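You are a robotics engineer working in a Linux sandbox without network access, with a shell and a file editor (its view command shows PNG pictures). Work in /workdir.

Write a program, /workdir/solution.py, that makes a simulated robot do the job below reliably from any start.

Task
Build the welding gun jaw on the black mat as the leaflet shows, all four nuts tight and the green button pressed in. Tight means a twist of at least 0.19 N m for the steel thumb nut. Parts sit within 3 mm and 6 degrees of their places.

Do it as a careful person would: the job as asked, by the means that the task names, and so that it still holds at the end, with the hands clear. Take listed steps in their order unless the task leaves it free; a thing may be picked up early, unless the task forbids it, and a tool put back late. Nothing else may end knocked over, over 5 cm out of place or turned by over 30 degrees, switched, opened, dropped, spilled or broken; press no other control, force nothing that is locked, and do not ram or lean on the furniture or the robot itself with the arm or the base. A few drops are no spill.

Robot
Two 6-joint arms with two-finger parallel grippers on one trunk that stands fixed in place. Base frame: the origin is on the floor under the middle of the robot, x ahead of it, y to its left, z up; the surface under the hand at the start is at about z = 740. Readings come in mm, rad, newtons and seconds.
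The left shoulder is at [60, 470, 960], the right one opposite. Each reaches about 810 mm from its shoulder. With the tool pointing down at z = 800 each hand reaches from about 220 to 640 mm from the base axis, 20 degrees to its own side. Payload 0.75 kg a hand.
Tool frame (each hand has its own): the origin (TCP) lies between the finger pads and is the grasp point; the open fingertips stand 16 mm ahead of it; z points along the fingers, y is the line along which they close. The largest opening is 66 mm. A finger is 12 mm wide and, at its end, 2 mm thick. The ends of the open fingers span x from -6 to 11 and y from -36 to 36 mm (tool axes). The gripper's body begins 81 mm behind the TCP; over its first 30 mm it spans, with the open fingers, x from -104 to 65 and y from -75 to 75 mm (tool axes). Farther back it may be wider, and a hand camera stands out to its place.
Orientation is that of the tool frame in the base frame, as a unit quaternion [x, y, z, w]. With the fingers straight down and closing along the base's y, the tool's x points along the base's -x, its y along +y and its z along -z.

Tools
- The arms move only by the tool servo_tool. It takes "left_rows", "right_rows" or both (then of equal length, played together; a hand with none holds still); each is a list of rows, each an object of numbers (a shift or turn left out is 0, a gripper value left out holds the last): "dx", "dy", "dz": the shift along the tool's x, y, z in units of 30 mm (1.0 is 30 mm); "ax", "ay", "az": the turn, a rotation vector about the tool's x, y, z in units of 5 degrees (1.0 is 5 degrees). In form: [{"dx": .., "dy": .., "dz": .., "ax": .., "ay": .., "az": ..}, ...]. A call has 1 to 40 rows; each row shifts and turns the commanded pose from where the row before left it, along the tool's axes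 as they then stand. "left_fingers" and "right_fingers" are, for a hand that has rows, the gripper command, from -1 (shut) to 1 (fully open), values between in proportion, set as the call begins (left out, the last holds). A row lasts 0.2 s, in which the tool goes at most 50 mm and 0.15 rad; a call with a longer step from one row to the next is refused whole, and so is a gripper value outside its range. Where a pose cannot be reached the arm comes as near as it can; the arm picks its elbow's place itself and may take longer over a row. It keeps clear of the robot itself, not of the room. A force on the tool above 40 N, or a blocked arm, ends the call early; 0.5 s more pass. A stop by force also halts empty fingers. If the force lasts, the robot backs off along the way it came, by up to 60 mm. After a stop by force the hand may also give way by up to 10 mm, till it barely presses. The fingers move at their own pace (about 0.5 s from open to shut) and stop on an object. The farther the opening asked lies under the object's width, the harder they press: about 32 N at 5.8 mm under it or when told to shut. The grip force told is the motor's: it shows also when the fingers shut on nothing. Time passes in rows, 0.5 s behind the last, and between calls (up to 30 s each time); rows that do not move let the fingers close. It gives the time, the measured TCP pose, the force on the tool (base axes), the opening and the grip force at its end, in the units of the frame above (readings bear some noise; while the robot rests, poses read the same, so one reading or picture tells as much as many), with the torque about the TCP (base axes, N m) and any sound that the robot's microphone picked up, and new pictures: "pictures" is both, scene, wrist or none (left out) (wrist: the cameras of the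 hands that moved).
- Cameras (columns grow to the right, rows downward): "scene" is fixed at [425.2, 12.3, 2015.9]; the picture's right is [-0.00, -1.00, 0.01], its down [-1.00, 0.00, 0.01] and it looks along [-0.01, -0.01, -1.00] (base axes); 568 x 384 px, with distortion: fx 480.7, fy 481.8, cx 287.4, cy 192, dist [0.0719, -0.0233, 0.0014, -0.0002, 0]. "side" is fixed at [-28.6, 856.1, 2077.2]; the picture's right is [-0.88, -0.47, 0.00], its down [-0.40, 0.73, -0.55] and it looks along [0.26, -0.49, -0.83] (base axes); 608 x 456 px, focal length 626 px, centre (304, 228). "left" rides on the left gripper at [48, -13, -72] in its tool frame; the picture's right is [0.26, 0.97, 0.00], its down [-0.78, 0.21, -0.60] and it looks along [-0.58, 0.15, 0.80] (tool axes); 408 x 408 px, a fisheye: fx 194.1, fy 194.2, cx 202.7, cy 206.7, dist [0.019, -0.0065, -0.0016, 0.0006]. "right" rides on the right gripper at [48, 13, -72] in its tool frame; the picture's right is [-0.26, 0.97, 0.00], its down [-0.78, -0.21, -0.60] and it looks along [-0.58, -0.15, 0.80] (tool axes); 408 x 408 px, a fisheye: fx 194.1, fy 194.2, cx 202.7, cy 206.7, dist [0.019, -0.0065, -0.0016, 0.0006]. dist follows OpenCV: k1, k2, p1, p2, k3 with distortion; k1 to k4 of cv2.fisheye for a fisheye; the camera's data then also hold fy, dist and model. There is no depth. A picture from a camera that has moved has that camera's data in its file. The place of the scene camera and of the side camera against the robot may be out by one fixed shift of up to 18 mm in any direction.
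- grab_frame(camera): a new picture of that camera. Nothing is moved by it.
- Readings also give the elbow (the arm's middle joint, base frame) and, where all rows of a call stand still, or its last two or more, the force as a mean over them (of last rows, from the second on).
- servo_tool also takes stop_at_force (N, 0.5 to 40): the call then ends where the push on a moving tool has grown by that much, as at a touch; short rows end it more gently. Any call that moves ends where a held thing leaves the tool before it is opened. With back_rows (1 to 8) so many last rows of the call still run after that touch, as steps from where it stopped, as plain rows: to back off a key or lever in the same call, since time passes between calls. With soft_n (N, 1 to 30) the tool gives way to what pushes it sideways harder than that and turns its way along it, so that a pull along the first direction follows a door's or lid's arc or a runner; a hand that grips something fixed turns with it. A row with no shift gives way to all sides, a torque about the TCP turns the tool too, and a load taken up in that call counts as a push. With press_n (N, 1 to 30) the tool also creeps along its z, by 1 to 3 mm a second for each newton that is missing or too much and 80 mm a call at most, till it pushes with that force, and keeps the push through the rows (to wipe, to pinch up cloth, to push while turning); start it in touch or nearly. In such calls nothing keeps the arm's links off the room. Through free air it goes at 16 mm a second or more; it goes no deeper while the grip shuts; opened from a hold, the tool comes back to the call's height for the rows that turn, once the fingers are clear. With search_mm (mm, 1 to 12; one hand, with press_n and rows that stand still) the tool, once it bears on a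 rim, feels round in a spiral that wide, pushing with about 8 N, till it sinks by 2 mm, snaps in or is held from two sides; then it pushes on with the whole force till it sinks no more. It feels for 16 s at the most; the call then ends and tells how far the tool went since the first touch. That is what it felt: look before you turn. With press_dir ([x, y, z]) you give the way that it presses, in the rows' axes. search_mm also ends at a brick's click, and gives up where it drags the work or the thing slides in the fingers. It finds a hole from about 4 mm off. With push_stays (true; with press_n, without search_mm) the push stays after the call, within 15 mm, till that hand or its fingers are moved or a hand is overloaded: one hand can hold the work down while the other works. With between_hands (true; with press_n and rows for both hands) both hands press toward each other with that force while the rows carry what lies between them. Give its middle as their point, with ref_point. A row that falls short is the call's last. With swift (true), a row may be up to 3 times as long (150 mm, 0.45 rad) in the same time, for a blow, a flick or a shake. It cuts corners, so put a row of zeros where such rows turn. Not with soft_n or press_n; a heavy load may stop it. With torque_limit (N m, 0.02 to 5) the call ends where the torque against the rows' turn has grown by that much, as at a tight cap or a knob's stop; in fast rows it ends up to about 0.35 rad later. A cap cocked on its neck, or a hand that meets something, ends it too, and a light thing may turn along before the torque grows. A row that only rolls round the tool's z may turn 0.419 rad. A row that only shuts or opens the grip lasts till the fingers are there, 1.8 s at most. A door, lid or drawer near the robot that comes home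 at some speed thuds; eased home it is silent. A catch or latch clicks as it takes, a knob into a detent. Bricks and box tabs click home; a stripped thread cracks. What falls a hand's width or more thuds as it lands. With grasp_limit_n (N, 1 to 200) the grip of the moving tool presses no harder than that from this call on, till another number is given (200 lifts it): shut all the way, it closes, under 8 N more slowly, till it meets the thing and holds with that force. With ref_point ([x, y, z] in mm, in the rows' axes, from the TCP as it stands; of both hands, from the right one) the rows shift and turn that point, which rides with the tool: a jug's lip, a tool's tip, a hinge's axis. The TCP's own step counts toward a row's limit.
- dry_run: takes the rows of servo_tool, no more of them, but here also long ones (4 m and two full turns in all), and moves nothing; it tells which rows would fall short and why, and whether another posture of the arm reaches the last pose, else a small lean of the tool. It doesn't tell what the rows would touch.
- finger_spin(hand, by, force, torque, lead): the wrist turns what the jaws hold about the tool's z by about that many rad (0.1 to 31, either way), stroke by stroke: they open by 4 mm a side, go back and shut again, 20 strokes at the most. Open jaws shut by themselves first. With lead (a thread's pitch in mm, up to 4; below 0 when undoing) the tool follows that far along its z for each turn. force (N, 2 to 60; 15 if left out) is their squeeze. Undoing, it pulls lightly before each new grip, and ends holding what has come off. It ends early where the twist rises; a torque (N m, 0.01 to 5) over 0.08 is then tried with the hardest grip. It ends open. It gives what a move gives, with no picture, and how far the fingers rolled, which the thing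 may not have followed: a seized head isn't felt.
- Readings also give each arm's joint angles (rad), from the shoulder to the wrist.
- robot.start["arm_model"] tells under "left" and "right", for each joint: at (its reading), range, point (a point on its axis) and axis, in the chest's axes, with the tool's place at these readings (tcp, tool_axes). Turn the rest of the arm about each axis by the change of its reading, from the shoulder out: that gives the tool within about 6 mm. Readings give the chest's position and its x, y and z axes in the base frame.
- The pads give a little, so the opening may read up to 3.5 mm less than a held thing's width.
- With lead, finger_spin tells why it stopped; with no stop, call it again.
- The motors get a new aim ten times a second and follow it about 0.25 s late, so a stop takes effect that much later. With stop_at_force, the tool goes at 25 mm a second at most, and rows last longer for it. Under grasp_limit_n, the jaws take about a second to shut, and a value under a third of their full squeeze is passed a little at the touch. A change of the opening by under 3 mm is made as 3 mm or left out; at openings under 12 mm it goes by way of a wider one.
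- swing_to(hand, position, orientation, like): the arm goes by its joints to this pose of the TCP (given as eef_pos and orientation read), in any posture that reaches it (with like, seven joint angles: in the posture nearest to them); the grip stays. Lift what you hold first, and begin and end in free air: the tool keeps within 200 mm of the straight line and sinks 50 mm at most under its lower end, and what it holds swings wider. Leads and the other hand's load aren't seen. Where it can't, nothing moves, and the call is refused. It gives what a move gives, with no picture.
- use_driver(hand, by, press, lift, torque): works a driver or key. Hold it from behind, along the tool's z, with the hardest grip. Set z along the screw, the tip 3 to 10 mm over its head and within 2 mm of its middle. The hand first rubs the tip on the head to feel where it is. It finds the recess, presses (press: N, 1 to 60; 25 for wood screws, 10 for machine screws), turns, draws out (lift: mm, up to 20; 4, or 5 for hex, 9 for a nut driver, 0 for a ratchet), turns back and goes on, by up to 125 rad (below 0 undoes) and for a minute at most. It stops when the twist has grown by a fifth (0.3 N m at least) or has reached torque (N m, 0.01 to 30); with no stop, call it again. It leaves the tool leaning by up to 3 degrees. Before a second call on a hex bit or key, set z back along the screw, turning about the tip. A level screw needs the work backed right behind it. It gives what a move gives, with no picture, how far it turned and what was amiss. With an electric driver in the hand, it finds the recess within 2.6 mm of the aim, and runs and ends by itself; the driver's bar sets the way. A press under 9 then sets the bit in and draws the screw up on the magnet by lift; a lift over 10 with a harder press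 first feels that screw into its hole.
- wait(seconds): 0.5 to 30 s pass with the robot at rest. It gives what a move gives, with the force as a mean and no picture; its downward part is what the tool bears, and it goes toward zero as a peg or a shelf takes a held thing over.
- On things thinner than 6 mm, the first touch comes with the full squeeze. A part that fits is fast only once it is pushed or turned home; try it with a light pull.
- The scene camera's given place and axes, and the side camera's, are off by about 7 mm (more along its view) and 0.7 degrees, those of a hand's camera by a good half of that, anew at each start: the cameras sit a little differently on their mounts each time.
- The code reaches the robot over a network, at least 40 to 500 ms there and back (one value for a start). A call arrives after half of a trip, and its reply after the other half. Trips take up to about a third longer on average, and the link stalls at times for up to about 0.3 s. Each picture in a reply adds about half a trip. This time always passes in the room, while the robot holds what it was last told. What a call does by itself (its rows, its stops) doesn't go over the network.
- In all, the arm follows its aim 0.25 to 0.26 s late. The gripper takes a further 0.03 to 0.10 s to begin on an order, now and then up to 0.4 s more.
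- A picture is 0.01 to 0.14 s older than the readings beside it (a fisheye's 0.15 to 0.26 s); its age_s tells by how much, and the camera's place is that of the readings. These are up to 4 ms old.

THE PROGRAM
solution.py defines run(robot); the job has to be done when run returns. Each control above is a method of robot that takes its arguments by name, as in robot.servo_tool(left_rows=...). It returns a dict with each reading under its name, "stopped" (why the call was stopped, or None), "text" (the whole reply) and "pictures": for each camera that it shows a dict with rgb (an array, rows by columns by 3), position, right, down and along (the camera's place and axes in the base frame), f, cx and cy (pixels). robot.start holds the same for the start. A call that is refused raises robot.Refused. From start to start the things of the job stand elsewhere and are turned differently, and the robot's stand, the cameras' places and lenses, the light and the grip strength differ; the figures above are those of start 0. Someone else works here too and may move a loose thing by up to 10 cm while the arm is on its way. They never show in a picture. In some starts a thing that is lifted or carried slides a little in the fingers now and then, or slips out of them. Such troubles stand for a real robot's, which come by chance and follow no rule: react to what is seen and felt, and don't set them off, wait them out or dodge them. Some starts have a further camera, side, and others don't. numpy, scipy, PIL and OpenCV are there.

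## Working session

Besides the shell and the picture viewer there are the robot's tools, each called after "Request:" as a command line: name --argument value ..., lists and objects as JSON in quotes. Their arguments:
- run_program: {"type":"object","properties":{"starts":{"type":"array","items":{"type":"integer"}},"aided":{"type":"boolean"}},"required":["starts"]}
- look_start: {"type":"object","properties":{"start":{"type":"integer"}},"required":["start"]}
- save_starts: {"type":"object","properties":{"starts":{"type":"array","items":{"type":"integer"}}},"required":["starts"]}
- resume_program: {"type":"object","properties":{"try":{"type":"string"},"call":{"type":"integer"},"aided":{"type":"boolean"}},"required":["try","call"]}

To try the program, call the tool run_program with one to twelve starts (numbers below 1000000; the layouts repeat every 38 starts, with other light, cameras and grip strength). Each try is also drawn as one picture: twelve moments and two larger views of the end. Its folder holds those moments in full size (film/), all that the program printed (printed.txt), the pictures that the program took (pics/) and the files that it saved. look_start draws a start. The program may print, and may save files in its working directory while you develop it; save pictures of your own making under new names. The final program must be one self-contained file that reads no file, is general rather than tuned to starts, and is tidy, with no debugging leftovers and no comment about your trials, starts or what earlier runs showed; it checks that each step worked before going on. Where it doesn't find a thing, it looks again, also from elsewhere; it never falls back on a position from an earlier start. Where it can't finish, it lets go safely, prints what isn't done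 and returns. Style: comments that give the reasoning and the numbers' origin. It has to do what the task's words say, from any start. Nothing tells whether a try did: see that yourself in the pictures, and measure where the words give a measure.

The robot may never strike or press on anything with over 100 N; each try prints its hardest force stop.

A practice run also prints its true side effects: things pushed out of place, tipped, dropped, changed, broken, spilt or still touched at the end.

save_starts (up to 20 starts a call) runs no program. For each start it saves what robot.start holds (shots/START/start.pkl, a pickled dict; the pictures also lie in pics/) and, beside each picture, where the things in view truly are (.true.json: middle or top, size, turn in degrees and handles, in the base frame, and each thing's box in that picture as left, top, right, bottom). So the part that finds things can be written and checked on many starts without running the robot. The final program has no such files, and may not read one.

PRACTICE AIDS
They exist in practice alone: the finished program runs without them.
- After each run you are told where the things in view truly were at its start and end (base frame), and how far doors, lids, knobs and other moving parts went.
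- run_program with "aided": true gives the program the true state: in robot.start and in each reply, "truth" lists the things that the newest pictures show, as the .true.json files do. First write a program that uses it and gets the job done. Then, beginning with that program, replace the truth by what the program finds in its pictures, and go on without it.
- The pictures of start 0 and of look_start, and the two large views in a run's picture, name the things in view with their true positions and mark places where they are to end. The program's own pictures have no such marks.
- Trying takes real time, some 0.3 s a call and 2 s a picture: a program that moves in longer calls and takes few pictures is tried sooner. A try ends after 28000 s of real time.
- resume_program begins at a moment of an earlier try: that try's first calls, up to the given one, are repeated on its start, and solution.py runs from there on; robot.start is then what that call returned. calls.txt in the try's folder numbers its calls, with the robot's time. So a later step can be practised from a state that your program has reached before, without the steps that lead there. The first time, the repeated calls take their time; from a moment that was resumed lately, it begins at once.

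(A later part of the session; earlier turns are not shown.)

```bash
cd /workdir && cat src/i_hands.py src/k_main.py
```

```text
# ----------------------------------------------------------------------------------------------
# Looking, travelling, picking up and putting down
# ----------------------------------------------------------------------------------------------
def leaning(lean, towards, looks):
    """The tool pointing down with its camera looking along azimuth looks, then leaned towards an azimuth."""
    return rot(np.array([np.sin(towards), -np.cos(towards), 0]) * lean) @ rot(Z * looks) @ DOWN


def azimuth(v):
    return np.arctan2(v[1], v[0])


class Hands:
    def __init__(self, robot):
        self.scene = Finder()
        self.arms = [Arm(robot, self.scene, side) for side in ("left", "right")]
        self.busy = None  # the arm that is over the bench; the other one is parked
        self.lost = []  # (kind, last place) of the parts that have gone astray
        self.upset = False  # a step has been broken off, and the hand is wherever that happened

    def ground(self, arm):
        return Ground([thing for thing in self.scene.things if thing is not arm.held])

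    def home(self, arm):
        return pose((330, 640 * arm.sign, 1000), DOWN)

    def park(self):
        if self.busy:
            arm = self.busy
            arm.follow(self.ground(arm).route(arm, self.home(arm)), opening=OPEN)
            arm.swing(arm.q)
            self.busy = None

    def travel(self, arm, T, ground=None, **options):
        """Goes to T, or as near above it as is safe."""
        if self.busy is not arm:
            self.park()
        self.busy, ground = arm, ground or self.ground(arm)
        T = arm.within_reach(shifted(T, Z * max(ground.rise(arm, T), 0)))
        return arm.follow(ground.route(arm, T), 32 if arm.held else 45, **options)

    def look(self, arm, unsure=None):
        """Learns from the picture of the arm's last move, or from a new one."""
        if arm.side not in (arm.reply.get("pictures") or {}):
            arm.follow([], picture=True)
        view = self.scene.take(arm, arm.reply["pictures"].pop(arm.side))
        view.steadied = self.scene.steady(view, (arm.held, unsure))
        if arm.held and not self.track(arm.held, [view]):
            # It may have slid along the pads, or swung between them.
            pivot = carry(arm.held.local[:3, 3] - (PAD_X, 0, TIP_Z - 5))
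            self.track(arm.held, [view], 0.6, pivot @ spread((4, 0.3, 4), (0.5, 10, 0.5)) @ pivot.T)
        return view

    def glance(self, arm, unsure=None):
        view = self.look(arm, unsure)
        self.scene.drop_views()
        return view

    def track(self, thing, views, least=0.45, doubt=None):
        """Fits one thing to pictures, with more doubt if it isn't where it should be. Gives the share of lines found."""
        doubt = about_middle(thing.kind, thing.local, thing.wobble(2.5, 4)) if doubt is None else doubt
        for extra, needed in ((0 * doubt, 0.7), (doubt, least)):
            thing.loosen(extra)
            match = self.scene.fit(views, [thing], least=3)
            if match and match.share() > needed:
                match.keep()
                return match.share()
            thing.loosen(-extra)
        return 0

    def viewpoint(self, arm, place, turn, back=45, height=60):
        """A pose from which the camera sees a place at a slant between the open fingers, turned so far from the arm's line."""
        towards = azimuth(arm.radial(place))
        lean = np.arcsin(np.clip((norm((place - arm.tool.shoulder)[:2]) - back - 550) / HAND, 0, 0.55))
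        way = np.array([np.cos(towards + turn), np.sin(towards + turn), 0])
        position = place + height * Z - back * way
        position[0] = max(position[0], 270)
        return pose(position, leaning(lean, towards, towards + turn))

    def nearest_arm(self, place):
        """The busy arm if it reaches well enough."""
        return min(self.arms, key=lambda arm: max(norm((place - arm.tool.shoulder)[:2]), 640) + 10 * (arm is not self.busy) + 0.01 * norm(place - arm.tool.shoulder))

    def look_round(self, thing):
        """Takes views of a thing from two sides."""
        arm = self.nearest_arm(thing.middle)
        thing.sure, ground = False, self.ground(arm)
        self.scene.drop_views()
        for turn in (35 * DEG, -35 * DEG)[::1 if arm.q[5] < 0 else -1]:
            self.travel(arm, self.viewpoint(arm, thing.middle, turn, 45, 60 if thing.kind in SMALL else 100), ground, picture=True, opening=OPEN)
            self.look(arm)
        return self.scene.views

    def examine(self, thing):
        """Makes sure of what a loose thing is and how it lies, and tells whether it is there; if not, it is forgotten."""
        views = self.look_round(thing)
        if thing.kind in SMALL:
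            found = self.scene.confirm(thing) or not thing.doubtful and self.track(thing, views, 0.72)
        else:
            found = self.track(thing, views, 0.55)
        self.scene.drop_views()
        thing.sure = True
        if not found and thing.doubtful:
            self.scene.vacant.append(thing.middle)
            self.scene.forget(thing)
        elif not found:
            self.lose(thing)
        return found

    def stations(self, arm, again=False):
        """Rows of views that cover the bench: some looking ahead, and one back towards the robot.

        A second round stands between the places of the first and also looks farther out.
        """
        ys = np.array((620, 480, 340, 200, 60) if arm.sign > 0 else (-400, -240, -80)) - 70 * again
        rows = ((410, 0, 28), (520, 22, 28), (600, 35, 20), (350, 0, None)) if again else ((370, 0, 28), (540, 22, 28), (330, 0, None))
        for row, (x, lean, turn) in enumerate(rows):
            for i, y in enumerate(ys[::(-1) ** row]):
                towards = azimuth(arm.radial(np.array([x, y, 0])))
                looks = (-1) ** (i + again) * turn * DEG if turn else towards - arm.sign * (150 - 45 * (i % 2)) * DEG
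                yield arm.within_reach(pose((x, y, 885), leaning(lean * DEG, towards, looks)))

    def sweep(self, stations, kind):
        """Looks for a kind of thing in pictures from some (arm, pose) stations."""
        scene, ground = self.scene, Ground(self.scene.things)
        scene.drop_views()
        for arm, T in stations:
            self.travel(arm, T, ground, picture=True, opening=OPEN)
            self.look(arm)
        relief = Relief(scene.views)
        scene.find_small(relief) if kind in SMALL else scene.find_large(kind, relief, scene.views)
        scene.drop_views()

    def search(self, kind, near=None):
        """Looks for one more thing of a kind: round where it last was, closely at what is unexplained, and all over the bench."""
        scene = self.scene
        real = lambda: sum(not thing.doubtful for thing in scene.all(kind))
        known = real()
        rounds = [[(arm, T) for arm in self.arms for T in self.stations(arm, again)] for again in (True, False)]
        if near is None:
            rounds.insert(0, [])
        else:
            arm, scene.vacant = self.nearest_arm(near), []
            places = [near + rot(Z * azimuth(arm.radial(near))) @ (x, y, 0) for x, y in ((-70, -65), (-70, 65), (0, 0), (50, 65), (50, -65))]
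            rounds.insert(0, [(arm, self.viewpoint(arm, place, turn * DEG, 30, 125)) for place, turn in zip(places, (25, -25, 0, -35, 35))])
        for k, stations in enumerate(rounds):
            if stations:
                self.sweep(stations, kind)
            if k == 1:  # a small part hardly stands out of the bright arms
                scene.unknown[6:6] = [apply(thing.T, (x, 0, 30)) for thing in scene.all(STRAIGHT, HOOKED) if not thing.built
                                      for x in ((0, 30, 60, 90, 120) if thing.kind is STRAIGHT else (-60, -30, 0, 25))]
            for _ in range((8, 20, 8)[k] * (kind in SMALL)):
                scene.unknown = scene.unexplained(scene.unknown)
                doubtful = [thing for thing in scene.all(*SMALL) if thing.doubtful]
                if real() > known or not (doubtful or scene.unknown):
                    break
                if not doubtful:
                    place = scene.unknown.pop(0)
                    doubtful = [scene.put(kind, kind.resting(np.eye(3), *place[:2], place[2] - 8), scene.LOOSE)]
                    doubtful[0].doubtful = True
                self.examine(doubtful[0])
            if real() > known:
                return
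        raise Trouble(f"the {kind.name} was not found")

    def take_stock(self):
        """Makes sure that every part is known before any is touched, since the hands can only keep clear of those."""
        scene = self.scene
        for thing in scene.all(*SMALL):
            if thing.doubtful:
                self.examine(thing)
        self.lost = [(kind, None) for kind in scene.lacking((*MOVABLE, TRAY))]
        return True

    def lose(self, thing):
        self.scene.drop_views()
        self.scene.forget(thing)
        self.lost.append((thing.kind, np.r_[thing.middle[:2], TABLE + 15]))

    def close_on(self, thing, leg):
        """Closes the fingers on a thing as a leg of a plan says."""
        arm, start = leg["arm"], leg["start"]
        grip = inverse(leg["seen at"]) @ start["tool"]
        self.travel(arm, thing.T @ grip, picture=True, opening=start["opening"])
        seen = self.track(thing, [self.look(arm, thing)], 0.5)
        self.scene.drop_views()
        if not seen or norm(thing.T[:3, 3] - leg["seen at"][:3, 3]) > 8:
            raise Trouble(f"the {thing.kind.name} has moved")
        arm.follow(arm.line(shifted(thing.T @ grip, 8 * Z), thing.T @ grip), 12, picture=True, free=False)
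        self.glance(arm)
        miss = gap(arm.T, thing.T @ grip)[:3] @ arm.T[:3, :3]
        if (abs(miss) > (1.5, 2.5, 1.0)).any():
            arm.follow(arm.line(thing.T @ grip), 12, free=False)
        arm.servo([{}] * 3, opening=0)
        if not -3.5 < arm.width - leg["width"] < 2.5:
            trouble = Trouble(f"the fingers shut to {arm.width:.0f} mm on the {thing.kind.name}")
            arm.servo([{}] * 2, opening=start["opening"])
            raise trouble

    def take_hold(self, arm, thing):
        """The pads have centred the thing and squared it to themselves; the rest of its pose stays as seen."""
        arm.held, arm.held_width, arm.tool.payload, thing.sure = thing, arm.width, thing.kind.mass, False
        thing.hang_on(arm.tool)
        thing.loosen(about_middle(thing.kind, thing.local, spread((0.5, 3, 0.5), (3, 1, 3))))
        R, point = thing.local[:3, :3], np.array([PAD_X, 0, TIP_Z - 5])
        if thing.kind.profile:
            centre = thing.local[:3, 3] + R[:, 2] * (R[:, 2] @ (point - thing.local[:3, 3]))
            square = [R[:, 2]]
        else:
            centre = min((apply(thing.local, pinch) for pinch, *_ in thing.kind.grips), key=lambda pinch: norm(pinch - point))
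            square = sorted(R.T, key=lambda axis: abs(axis[1]))[:2]
        J = np.zeros((1 + len(square), len(self.scene.P)))
        J[:, thing.slot] = [carry(centre - thing.local[:3, 3])[1]] + [np.r_[0, 0, 0, np.cross(axis, Y)] for axis in square]
        self.scene.observe(J, -np.r_[centre[1], np.array(square)[:, 1]], np.r_[0.3, [0.7 * DEG] * len(square)])

    def held_grip(self, arm):
        """The grip as it has turned out, in the form that the planner takes."""
        thing = arm.held
        if thing.kind.profile:
            side = thing.local[1, :3]
            thing.local = thing.local @ flat_pose(0, 0, 0, np.arctan2(-side[0], side[1]))
        return dict(T=inverse(thing.local)[None], width=np.array([arm.width + 1]), cost=np.zeros(1))

    def let_go(self, arm, opening, parent=None):
        thing, arm.held, arm.tool.payload = arm.held, None, 0.0
        thing.hang_on(parent)
        arm.servo([{}] * 3, opening=opening)
        arm.droop[:] = 0
        return thing

    def put_down(self, arm, end):
        thing = arm.held
        target = lambda: end["part"] @ inverse(thing.local)
        self.travel(arm, target(), picture=True)
        self.glance(arm)
        arm.follow(arm.line(shifted(target(), (6 + end["rise"]) * Z), shifted(target(), (end["rise"] - 0.5) * Z)), 10, free=False)
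        self.let_go(arm, end["opening"])
        thing.reset(end["part"], about_middle(thing.kind, end["part"], RESTING + spread((2, 2, 0.5), (0, 0, 3))))
        arm.follow(arm.line(shifted(arm.T, 25 * Z)), 15, free=False)

    def set_aside(self, arm):
        """Lays the held part on a free spot of the bench, or failing that on what is right below it."""
        thing, planner = arm.held, Planner(self.scene, self.arms, arm.held)
        leg = planner.plan(planner.spots(thing.middle), (), self.held_grip(arm), [arm], 4)
        room = (thing.cloud[:, 2] - planner.ground.under(thing.cloud, 0)).min()
        self.put_down(arm, leg["end"] if leg else dict(part=shifted(thing.T, -room * Z), rise=0, opening=arm.width + 10))

    def recover(self):
        """After a mishap: gets the busy hand up and empty."""
        arm = self.busy
        self.scene.drop_views()
        if arm is None:
            return
        arm.servo([{}] * 2)
        if arm.emptied:
            self.lose(self.let_go(arm, OPEN / 2))
        elif not arm.held:
            arm.servo([{}] * 3, opening=arm.width + 8)
        arm.follow(arm.line(shifted(arm.T, max(self.ground(arm).rise(arm, arm.T), 5) * Z)), 15, picture=True, free=False)
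        self.glance(arm)
        if arm.held:
            self.set_aside(arm)

    def persist(self, step, *arguments, patience=8):
        """Repeats a step until it says that it is done, clearing up after each mishap."""
        mishaps = []
        for _ in range(3 * patience):
            try:
                if self.upset:
                    self.recover()
                self.upset = False
                while self.lost:
                    kind, near = self.lost.pop()
                    if self.scene.lacking([kind]):
                        self.search(kind, near)
                if step(*arguments):
                    return
            except Trouble as trouble:
                self.upset = True
                mishaps.append(str(trouble))
                if len(mishaps) >= patience:
                    break
        raise Trouble("; ".join(dict.fromkeys(mishaps)) or "the step came to no end")


def run(robot):
    builder = Builder(robot)
    try:
        builder.build()
    except Exception as error:  # whatever it was, the hand must not stay in the work
        builder.upset = True
        print("Giving up:", error)
    builder.leave()
    undone = builder.undone()
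    print("Not done: " + ", ".join(undone) if undone else "The jaw is built, its nuts are tight and the button is in.")
```

```bash
cd /workdir && cat src/c_parts.py src/e_arm.py
```

```text
# ----------------------------------------------------------------------------------------------
# The parts, as measured in hand-camera pictures. Rounded edges make small parts look about 0.4 mm
# thinner than they are; the sizes here are the ones that a picture shows. A part's frame has its
# origin under its main hole; when built in, x points to the robot's right, y away from it, z up.
# ----------------------------------------------------------------------------------------------
STUDS = dict(A=(0.0, 0.0), B=(95.0, 0.0), P=(120.0, 50.0), C=(-5.0, 100.0))
LEVER_HOLE, BUTTON_HOLE = (120.0, 100.0), (50.0, 95.0)
LONG, SHORT = 62.0, 57.0  # the tops of studs A and B, which take a washer under the nut, and of P and C
PLATE = [(-25, -16.6), (130, -16.6), (147.8, 1.2), (147.8, 66.6), (95.3, 119), (-10, 119), (-25, 104)]
TRAY_PEGS = [(-85 + 50 * k, 12) for k in range(3)] + [(-86, -38.5)] + [(-80 + 53 * k, -90) for k in range(4)]
TRAY_STANDS = [(-75, 75, 25), (0, 75, 25), (75, 75, 15), (75, 20, 15)]  # bars: middle and half length


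class Kind:
    """A sort of thing. rests: the rotations in which it lies still on a level top.

    Turned parts have a profile of (z0, z1, diameter) steps; any turn about their z is as good as another.
    """

    def __init__(self, name, pieces, count=1, profile=None, grips=(), two_faced=False, rests=(np.eye(3),), mass=0.0):
        self.name, self.count, self.profile, self.grips, self.two_faced, self.mass = name, count, profile, grips, two_faced, mass
        self.shape = Shape(*pieces)
        self.rests = list(rests)
        self.height = self.shape.cloud[:, 2].max()

    def resting(self, R, x, y, level):
        """The pose with rotation R whose middle is over (x, y) and whose lowest point is on level."""
        middle = R @ self.shape.middle
        return pose((x - middle[0], y - middle[1], level - (self.shape.cloud @ R[2]).min()), R)


def turned(name, count, profile, bore, paint, leans):
    """A turned part; leans are the angles of its axis from upright at which it rests."""
    widest = max(profile, key=lambda step: step[2])
    pieces = [post(0, 0, z0, z1, d, paint, (True, d == widest[2])) for z0, z1, d in profile]
    pieces += [hole(0, 0, 0, profile[-1][1], bore)] if bore else []
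    return Kind(name, pieces, count, profile, two_faced=len(profile) == 1, rests=[rot(Y * a * DEG) for a in leans])


def copper(path, tip):
    """A bent copper tube at half the block's height, and the brass tip at its end."""
    path = [np.array([x, y, 9.0]) for x, y in path + [tip]]
    return tube(path[:-1], 7.8, "copper") + tube(path[-2:], 7.3, "brass")


def sheet_on_stand(width, height, lean):
    """A sheet that leans back from its lower edge; only its own four edges count as lines."""
    depth = height * np.sin(lean)
    wedge = prism(rectangle(-width / 2, width / 2, 0, depth + 30, 0),
                  rectangle(-width / 2, width / 2, depth, depth + 2, height * np.cos(lean)), "paper", 12)
    wedge.creases = wedge.creases[wedge.creases[:, :3] @ wedge.planes[0, :3] > -0.1]
    return wedge


# Grips of the parts that are not turned: a point between the pads, the width there, the axis along which the
# pads close, and a cost. One that costs 1 or more is off the centre of mass, and only good for shifting the part.
BASE = Kind("base plate", [slab(PLATE, 0, 8, "blue")] + [post(*xy, 8, LONG if name in "AB" else SHORT, 7.4, "steel") for name, xy in STUDS.items()])
MAT = Kind("mat", [box(-175, 175, -90, 90, 0, 1.8, "black", 9)])
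TRAY = Kind("tray", [box(-110, 110, -115, 115, 0, 17.6, "grey", 7), hole(-25, -38.4, 0, 17.6, 6.7, False),
                     hole(45, -38.4, 0, 17.6, 12.7, False)] + [post(x, y, 17.6, 23.3, 6.2, "grey", (False, True)) for x, y in TRAY_PEGS]
            + [box(x - 6, x + 6, y - half, y + half, 17.6, 25.8, "grey") for x, y, half in TRAY_STANDS])
RACK = Kind("rack", [box(x - 6, x + 6, -48, 48, 0, 12, "grey") for x in (-30, 30)] + [box(-24, 24, -3, 3, 0, 6, "grey")])
LEAFLET = Kind("leaflet", [sheet_on_stand(420, 297, 30 * DEG)])
STRIP = Kind("brown strip", [box(-65, 65, -14.9, 14.9, 0, 6, "brown"), hole(-47.5, 0, 0, 6, 14.2), hole(47.5, 0, 0, 6, 14.2)],
             2, grips=[((x, 0, 3), 30, Y, abs(x) / 150) for x in (0, -12, 12)], two_faced=True)
STRAIGHT = Kind("straight arm", [box(-17.4, 135, -14.9, 14.9, 0, 17.6, "steel"), hole(0, 0, 0, 17.6, 13.8), hole(95, 0, 0, 17.6, 13.8)]
                + copper([(135, 0), (252, 0), (261, 4), (264, 13)], (264, 27)), grips=[((106, 0, 9), 30, Y, 0), ((80, 0, 9), 30, Y, 1), ((126, 0, 9), 30, Y, 1)], mass=0.42)
HOOKED = Kind("hooked arm", [slab([(-71, -16), (31, -16), (35, -12), (35, 12), (31, 16), (-71, 16), (-75, 12), (-75, -12)], 0, 17.6, "steel"),
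                             hole(0, 0, 0, 17.6, 18.6), box(-11, 11, 15, 60, 0, 5.8, "steel"), hole(0, 50, 0, 5.8, 6.3)]
              + copper([(35, 0), (52, 2), (80, 28), (96, 35), (114, 37), (130, 31), (140, 20), (141, 8)], (141, -7)),
              grips=[((23, 0, 9), 32, Y, 0), ((0, 31, 3), 22, X, 1)], mass=0.4)
CYLINDER = Kind("air cylinder", [box(16, 26, -13.5, 13.5, 0, 27.4, "black", 3), box(26, 77, -12.3, 12.3, 1.4, 26, "steel", 3),
                                 box(77, 87.5, -13.5, 13.5, 0, 27.4, "black", 3), post(0, 0, 0, 11.5, 21.8, "black"), hole(0, 0, 0, 11.5, 9.6),
                                 post(125, 0, 12, 20, 17, "steel"), hole(125, 0, 12, 20, 8), rod((87.5, 0, 15), (117, 0, 15), 2.9, "steel", (False, False))],
                grips=[((x, 0, 14), 25, Y, abs(x - 52) / 100) for x in (52, 44, 60)], rests=[rot(X * a * np.pi / 2) for a in (0, 1, -1, 2)], mass=0.12)
TOP = Kind("handle plate", [slab(PLATE, 0, 7.7, "blue"), box(31.4, 86.6, 39, 57.2, 7.7, 38.5, "black"), hole(*BUTTON_HOLE, 0, 7.7, 12.2)]
           + [hole(x, y, 0, 7.7, 8.6) for x, y in STUDS.values()], grips=[((59, 48, 23), 19, Y, 0), ((59, 48, 23), 55.5, X, 0.4)], mass=0.4)
WHITE_WASHER = turned("white washer", 2, [(0, 6, 48)], 18.4, "white", [0])
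BROWN_WASHER = turned("brown washer", 2, [(0, 5, 24)], 9, "brown", [0])
BUSH = turned("brass bush", 1, [(0, 29.5, 17.5)], 8.6, "brass", [0, 90])
SLEEVE = turned("white sleeve", 2, [(0, 29.7, 12.7)], 8, "white", [0, 90])
SPACER = turned("black spacer", 1, [(0, 17.6, 17.5)], 9, "black", [0, 90])
NUT = turned("thumb nut", 4, [(0, 4.6, 17), (4.6, 15.4, 24.2)], 9, "steel", [0, 90, 180])
PIN = turned("link pin", 1, [(0, 14, 5.6), (14, 22.6, 13.6)], None, "steel", [0, 74, 90, 180])
BUTTON = turned("green button", 1, [(0, 6.8, 11.3), (6.8, 17, 19.6)], None, "green", [0, 90, 180])
SMALL = (BUSH, SLEEVE, SPACER, NUT, PIN, BUTTON, WHITE_WASHER, BROWN_WASHER)
MOVABLE = SMALL + (STRIP, STRAIGHT, HOOKED, CYLINDER, TOP)

# The gripper in the tool frame, measured from its own camera and from the other hand's. The
# fingers (y from half the opening) taper to a tip 10 mm wide whose middle is at x = 3.4.
TIP_Z, PAD_X = 17.8, 3.4
FINGERS = {side: Shape(prism(rectangle(-22.1, 19.8, side * 5.6, side * 26.8, -40), rectangle(-1.5, 8.3, 0, side * 1.9, TIP_Z), "black", 2.5),
                       rod((16.7, side * 6, -48.5), (16.7, side * 25.7, -48.5), 10.7, "black"),
                       box(-29, 21, side * 5.6, side * 26, -75, -40, "black", 8)) for side in (1, -1)}
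BODY = Shape(box(-23, 23, -47, 47, -81, -64, "black", 9), box(-23, 23, -75, 75, -111, -81, "black", 9),
             box(-25, 25, -25, 25, -215, -111, "black", 12), box(-108, -23, -24, 24, -138, -78, "black", 12))
LENS_BOX = Shape(box(-12, 12, -12, 12, -24, -1, "black", 6))
# The robot's own platform and its arms' feet in the base frame, as far out as dry_run keeps the hands from them.
PLATFORM = Shape(box(-300, 168, -610, 610, 770, 834, "black", 60), *(box(-50, 168, y - 175, y + 175, 834, 850, "black", 60) for y in (-470, 470)))

# How each paint looks beside the bench's wood: log(red / green), log(blue / green) and log brightness,
# less the wood's. Given are a face that looks up, a wall in the shade, and the scatter about them.
PAINTS = dict(
    wood=((0, 0, 0.08), (0.03, -0.04, -0.45), (0.04, 0.06, 0.15)),
    black=((-0.18, 0.29, -0.75), (0, 0.05, -1.9), (0.08, 0.14, 0.22)),
    blue=((-0.45, 0.6, -0.2), (-0.65, 0.72, -1.5), (0.13, 0.1, 0.25)),
    brass=((0, -0.42, 0), (0.18, -0.85, -0.9), (0.1, 0.17, 0.3)),
    brown=((0.15, 0.13, -0.38), (0.2, 0.03, -1.1), (0.07, 0.08, 0.2)),
    copper=((0.29, -0.16, -0.1), (0.37, -0.24, -0.7), (0.09, 0.11, 0.3)),
    green=((-0.97, -0.29, -0.5), (-0.66, -0.46, -1.3), (0.25, 0.18, 0.3)),
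    grey=((-0.22, 0.32, 0.08), (-0.12, 0.23, -0.9), (0.04, 0.06, 0.15)),
    steel=((-0.21, 0.3, 0.42), (-0.03, 0.08, -0.55), (0.06, 0.09, 0.25)),
    white=((-0.2, 0.28, 0.4), (-0.1, 0.19, -0.35), (0.05, 0.07, 0.2)),
    paper=((-0.12, 0.17, 0.1), (-0.3, 0.35, -0.7), (0.08, 0.09, 0.25)))


# ----------------------------------------------------------------------------------------------
# The arms. Link lengths and ranges are those of robot.start["arm_model"].
# ----------------------------------------------------------------------------------------------
ELBOW = np.array([59.55, 0, 300])
UPPER_ARM, KINK, FOREARM, HAND = norm(ELBOW), np.arctan2(ELBOW[0], ELBOW[2]), 300.0, 199.8
# A little inside the ranges, and away from a straight elbow or wrist, where rows fall short.
LOWEST = np.array([-170, -95, 11.2 + 19, -120, 14, -168]) * DEG
HIGHEST = np.array([170, 66, 165, 120, 121, 168]) * DEG
OPEN = 66.0
DOWN = np.diag([-1.0, 1, -1])


class Trouble(Exception):
    """A step has not worked; whoever catches this looks again."""


def quaternion_to_matrix(q):
    q = unit(q) * np.sign(q[3] or 1)
    return rot(unit(q[:3]) * 2 * np.arctan2(norm(q[:3]), q[3]))


def matrix_to_quaternion(R):
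    v = rotvec(R)
    return [*(unit(v) * np.sin(norm(v) / 2)), np.cos(norm(v) / 2)]


class Tool(Frame):
    """Where a tool truly is, given its joint readings.

    The readings miss the truth by six joint offsets, four joints' sag under gravity and a shifted,
    tilted shoulder mount. What these leave (about 1 mm) is this frame's own error, which holds
    nearby and fades as the arm moves on.
    """
    LOCAL = spread(0.9, 0.22)

    class Errors:
        def __init__(self, belief):
            self.values = np.zeros(16)
            belief.add(self, np.diag(np.r_[np.array([1.8, 1.8, 1.8, 2.5, 2, 2, 0.5, 0.5, 0.5, 0.5]) * DEG, 3, 3, 3, [0.4 * DEG] * 3] ** 2))

        def absorb(self, step):
            self.values += step

    def __init__(self, belief, shoulder, q):
        super().__init__(belief, None, self.LOCAL)
        self.shoulder, self.q, self.rest, self.errors = shoulder, q, np.zeros(6), self.Errors(belief)
        self.payload = 0.0  # kg between the fingers
        self.absorb(np.zeros(6))

    def chain(self, q):
        """The pose that joint angles q give a flawless arm, and each joint's place and axis."""
        waist = rot(Z * q[0])
        upper = waist @ rot(Y * q[1])
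        lower = upper @ rot(Y * q[2])
        rolled = lower @ rot(Z * q[3])
        R = rolled @ rot(Y * q[4]) @ rot(Z * q[5])
        elbow = self.shoulder + upper @ ELBOW
        wrist = elbow + FOREARM * lower[:, 2]
        return (pose(wrist + HAND * R[:, 2], R), np.array([self.shoulder, self.shoulder, elbow, wrist, wrist, wrist]),
                np.array([Z, waist[:, 1], upper[:, 1], lower[:, 2], rolled[:, 1], R[:, 2]]))

    def solve(self, T):
        """The flawless arm's joint angles for one or many poses, elbow up (straight if out of reach)."""
        x, y, z = np.moveaxis(T[..., :3, 3] - HAND * T[..., :3, 2] - self.shoulder, -1, 0)
        bend = np.arccos(np.clip((x * x + y * y + z * z - UPPER_ARM ** 2 - FOREARM ** 2) / (2 * UPPER_ARM * FOREARM), -1, 1))
        waist = np.arctan2(y, x)
        pitch = np.arctan2(np.hypot(x, y), z) - np.arctan2(FOREARM * np.sin(bend), UPPER_ARM + FOREARM * np.cos(bend)) + bend
        side = np.stack([-np.sin(waist), np.cos(waist), 0 * waist], -1)
        ahead = np.stack([np.cos(waist) * np.sin(pitch), np.sin(waist) * np.sin(pitch), np.cos(pitch)], -1)
        M = np.stack([np.cross(side, ahead), side, ahead], -2) @ T[..., :3, :3]
        return np.stack([waist, pitch - bend - KINK, bend + KINK, np.arctan2(M[..., 1, 2], M[..., 0, 2]),
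                         np.arccos(np.clip(M[..., 2, 2], -1, 1)), np.arctan2(M[..., 2, 1], -M[..., 2, 0])], -1)

    def loads(self, q, links=1.0):
        """Gravity's torque (N m) on each joint, from the payload and about 0.8, 0.8 and 1 kg in the three links."""
        T, places, axes = self.chain(q)
        centres = np.array([(places[1] + places[2]) / 2, (places[2] + places[3]) / 2, (places[3] + T[:3, 3]) / 2, T[:3, 3]])
        masses = np.c_[links * np.array([[0, 0, 0], [0.8, 0.8, 1], [0, 0.8, 1], [0, 0, 1], [0, 0, 1], [0, 0, 0]]), np.full(6, self.payload)]
        moments = masses @ centres - masses.sum(1, keepdims=True) * places
        return 9.8e-3 * (moments[:, 0] * axes[:, 1] - moments[:, 1] * axes[:, 0])

    def bent(self, q):
        return self.errors.values[:6] + np.r_[0, self.errors.values[6:10], 0] * self.loads(q)

    def mount(self):
        return nudged(pose(self.shoulder), self.errors.values[10:]) @ pose(-self.shoulder)

    def truly(self, q):
        return nudged(self.mount() @ self.chain(q + self.bent(q))[0], self.rest)

    def readings_for(self, T):
        """The joint readings at which the tool is truly at T."""
        q = self.solve(inverse(self.mount()) @ nudged(T, -self.rest))
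        return q - self.bent(q)

    def slack(self, T):
        """How far (rad) the joints stay inside their working ranges at one or many poses; below 0 is out of reach."""
        q = self.solve(inverse(self.mount()) @ T)
        read = q - self.bent(self.q)
        return np.minimum(np.minimum(read - LOWEST, HIGHEST - read).min(-1), q[..., 2] - LOWEST[2])

    def absorb(self, step):
        self.rest = self.rest + step
        self.known = None

    @property
    def T(self):
        if self.known is None:
            self.known = self.truly(self.q)
        return self.known

    def slopes(self):
        J = super().slopes()
        T, places, axes = self.chain(self.q + self.bent(self.q))
        joints = np.c_[np.cross(axes, T[:3, 3] - places), axes].T
        J[:, self.errors.slot] = np.c_[joints, (joints * self.loads(self.q))[:, 1:5], carry(T[:3, 3] - self.shoulder)]
        return J

    def moved_to(self, q):
        way = norm(q - self.q)
        if way > 1e-4:
            stays = np.exp(-way / (30 * DEG))
            J = np.zeros((6, len(self.belief.P)))
            J[:, self.slot] = stays * np.eye(6)
            self.belief.replace(self, J)
            # The second term is the encoders' step of 0.088 degrees.
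            self.loosen((1 - stays ** 2) * self.LOCAL + spread(0.2, 0.04))
            self.q, self.rest, self.known = q, stays * self.rest, None


class Arm:
    """Moves one hand to true poses, allowing for the joints' friction."""

    def __init__(self, robot, belief, side):
        self.robot, self.side = robot, side
        self.sign = 1 if side == "left" else -1
        start = robot.start
        self.tool = Tool(belief, np.array([60.0, 470 * self.sign, 960]), self.angles(start))
        told = pose(start[side + "_eef_pos"], quaternion_to_matrix(start[side + "_orientation"]))
        self.lens_box = inverse(told) @ View(start["pictures"][side]).told
        self.camera = Frame(belief, self.lens_box, spread((3.2, 2.5, 3.8), 0.35), self.tool)
        self.wood, self.calibrated = None, False  # the bench's colour in this camera; whether its mount is known
        self.aim = None  # the commanded pose, while it is known
        self.learned, self.droop = np.zeros((2, 6)), np.zeros(6)
        self.lean = np.zeros(6)  # which way each joint was last drawn
        self.held, self.held_width = None, 0.0
        self.read(start)

    def angles(self, reply):
        q = np.array(reply[self.side + "_joint angles"])[[0, 1, 3, 4, 5, 6]]
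        return q * [-self.sign, 1, 1, -self.sign, 1, -self.sign]

    def read(self, reply):
        self.reply = reply
        self.tool.moved_to(self.angles(reply))
        self.width = reply[self.side + "_width"]
        self.force = np.array(reply.get(self.side + "_mean force") or reply[self.side + "_force"])
        if reply.get("stopped"):
            self.aim = None
        return reply

    @property
    def T(self):
        return self.tool.T

    @property
    def q(self):
        return self.tool.q

    def radial(self, place):
        """The level direction from the shoulder to a place."""
        return unit((place - self.tool.shoulder) * (1, 1, 0))

    def within_reach(self, T):
        """T, drawn towards the shoulder as far as the elbow needs it."""
        for _ in range(60):
            if self.tool.solve(inverse(self.tool.mount()) @ T)[2] > LOWEST[2]:
                break
            T = shifted(T, -3 * self.radial(T[:3, 3] - HAND * T[:3, 2]))
        return T

    def by_wrist(self, T, point):
        """The small motion (up or down, and a turn about point) after which T needs only the wrist's joints to move.

        They have far less friction than the shoulder and the elbow.
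        """
        present, wanted = (U[:3, 3] - HAND * U[:3, 2] - point for U in (self.T, T))
        rise = (present[2] - np.sqrt(wanted @ wanted - present[:2] @ present[:2])) * Z
        return pose(point + rise, turn_onto(wanted, present - rise)) @ pose(-point)

    def pieces(self, opening):
        """The gripper's shapes with their poses in the tool frame."""
        return [(FINGERS[s], pose((0, s * opening / 2, 0))) for s in (1, -1)] + [(BODY, np.eye(4)), (LENS_BOX, self.lens_box)]

    def play(self, q):
        """Reading minus command of each joint while its angle rises (row 0) or falls (row 1).

        Friction holds a joint anywhere between the two, and grows with the load that it lifts.
        """
        load = self.tool.loads(q)
        rising = [-0.12, 0.22, -0.1, -0.13, -0.12, -0.2]
        falling = [0.18, 0.55 + 0.24 * load[1], 0.8, 0.13, 0.25, 0.2]
        # The motors allow for the links' weight, but not for the payload's.
        yielding = self.tool.loads(q, 0) * (0, 0.2, 0.4, 0.6, 0.6, 0)
        return (np.array([rising, falling]) + yielding) * DEG + self.learned + self.droop

    def command_for(self, q, before):
        """The commanded joint angles that draw the joints from before to q.

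        A joint that hardly has to move keeps its side of the play, since crossing it jolts the arm.
        """
        rising, falling = self.play(q)
        self.lean = np.clip(self.lean + (q - before) / (0.05 * DEG), -1, 1)
        return q - (rising + falling) / 2 - self.lean * (rising - falling) / 2

    def learn(self, q, before):
        """After a free move from before towards q: mends the play of the joints that have moved, or should have."""
        miss = np.clip(self.q - q, -0.8 * DEG, 0.8 * DEG) * (abs(self.lean) == 1) * (np.maximum(abs(self.q - before), abs(q - before)) > 0.15 * DEG)
        self.learned[(self.lean < 0).astype(int), range(6)] += 0.2 * miss
        self.droop += 0.3 * miss

    def rows(self, aims, pace):
        """Rows that take the command through these poses, at most pace mm or pace / 300 rad each."""
        rows = []
        for aim in aims:
            step = gap(self.aim, aim)
            count = int(max(norm(step[:3]) / pace, norm(step[3:]) / min(pace / 300, 0.14))) + 1
            for _ in range(count):
                R = self.aim[:3, :3]
                rows.append(dict(zip(("dx", "dy", "dz", "ax", "ay", "az"), map(float, np.r_[step[:3] / 30 @ R, step[3:] / (5 * DEG) @ R] / count))))
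                self.aim = nudged(self.aim, step / count)
        return rows

    @property
    def emptied(self):
        """Whether what the fingers held has got out of them."""
        return self.held is not None and self.width < self.held_width - 3.5

    def order(self, control, **arguments):
        try:
            return self.read(control(**arguments))
        except self.robot.Refused as refusal:
            self.aim = None
            raise Trouble(f"the {self.side} arm refused: {refusal}")

    def servo(self, rows, opening=None, **options):
        if opening is not None:
            options[self.side + "_fingers"] = float(np.clip(2 * opening / OPEN - 1, -1, 1))
        return self.order(self.robot.servo_tool, **{self.side + "_rows": rows}, **options)

    def push(self, force):
        """Presses straight down for two seconds, which leaves the command unknown."""
        self.aim = None
        return self.servo([{}] * 10, press_n=force, press_dir=list(map(float, -self.T[2, :3])))

    def swing(self, q):
        """Goes to joint readings q by an absolute order, which also makes the command known again."""
        q = self.command_for(q, self.q)
        aim = self.tool.chain(q)[0]
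        like = np.insert(q * [-self.sign, 1, 1, -self.sign, 1, -self.sign], 2, 0)
        self.aim = aim
        self.order(self.robot.swing_to, hand=self.side, position=list(map(float, aim[:3, 3])),
                   orientation=list(map(float, matrix_to_quaternion(aim[:3, :3]))), like=list(map(float, like)))
        if self.aim is None:
            raise Trouble(f"the {self.side} hand was stopped: {self.reply['stopped']}")

    def follow(self, path, pace=45, picture=False, free=True, **options):
        """Follows a path of joint readings; free says that nothing will touch the hand on the way."""
        if self.aim is None:  # after a stop the command is unknown by as much as the joints' play
            self.lean = np.zeros(6)
            self.swing(self.q)
        start = self.q
        rows = self.rows([self.tool.chain(self.command_for(q, before))[0] for q, before in zip(path, [start] + list(path))], pace)
        rows += [{}] * (2 if picture else 1)  # a fisheye's picture is up to 0.26 s old
        while rows:
            call, rows = rows[:40], rows[40:]
            reply = self.servo(call, pictures="wrist" if picture and not rows else "none", **options)
            if reply["stopped"] and "torque_limit" in options and "torque" in reply["stopped"]:
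                break
            if reply["stopped"]:
                raise Trouble(f"the {self.side} hand was stopped: {reply['stopped']}")
        if self.emptied:
            raise Trouble(f"the {self.held.kind.name} has slipped out")
        if free and len(path):
            self.learn(path[-1], start)
        return reply

    def line(self, *poses, step=20.0):
        """Joint readings along straight ways through these true poses, at most step mm apart."""
        path = []
        for T, U in zip((self.T,) + poses, poses):
            way = gap(T, U)
            count = int(max(norm(way[:3]) / step, norm(way[3:]) / max(step / 200, 0.05))) + 1
            path += [self.tool.readings_for(self.within_reach(nudged(T, way * (k + 1) / count))) for k in range(count)]
        return path
```

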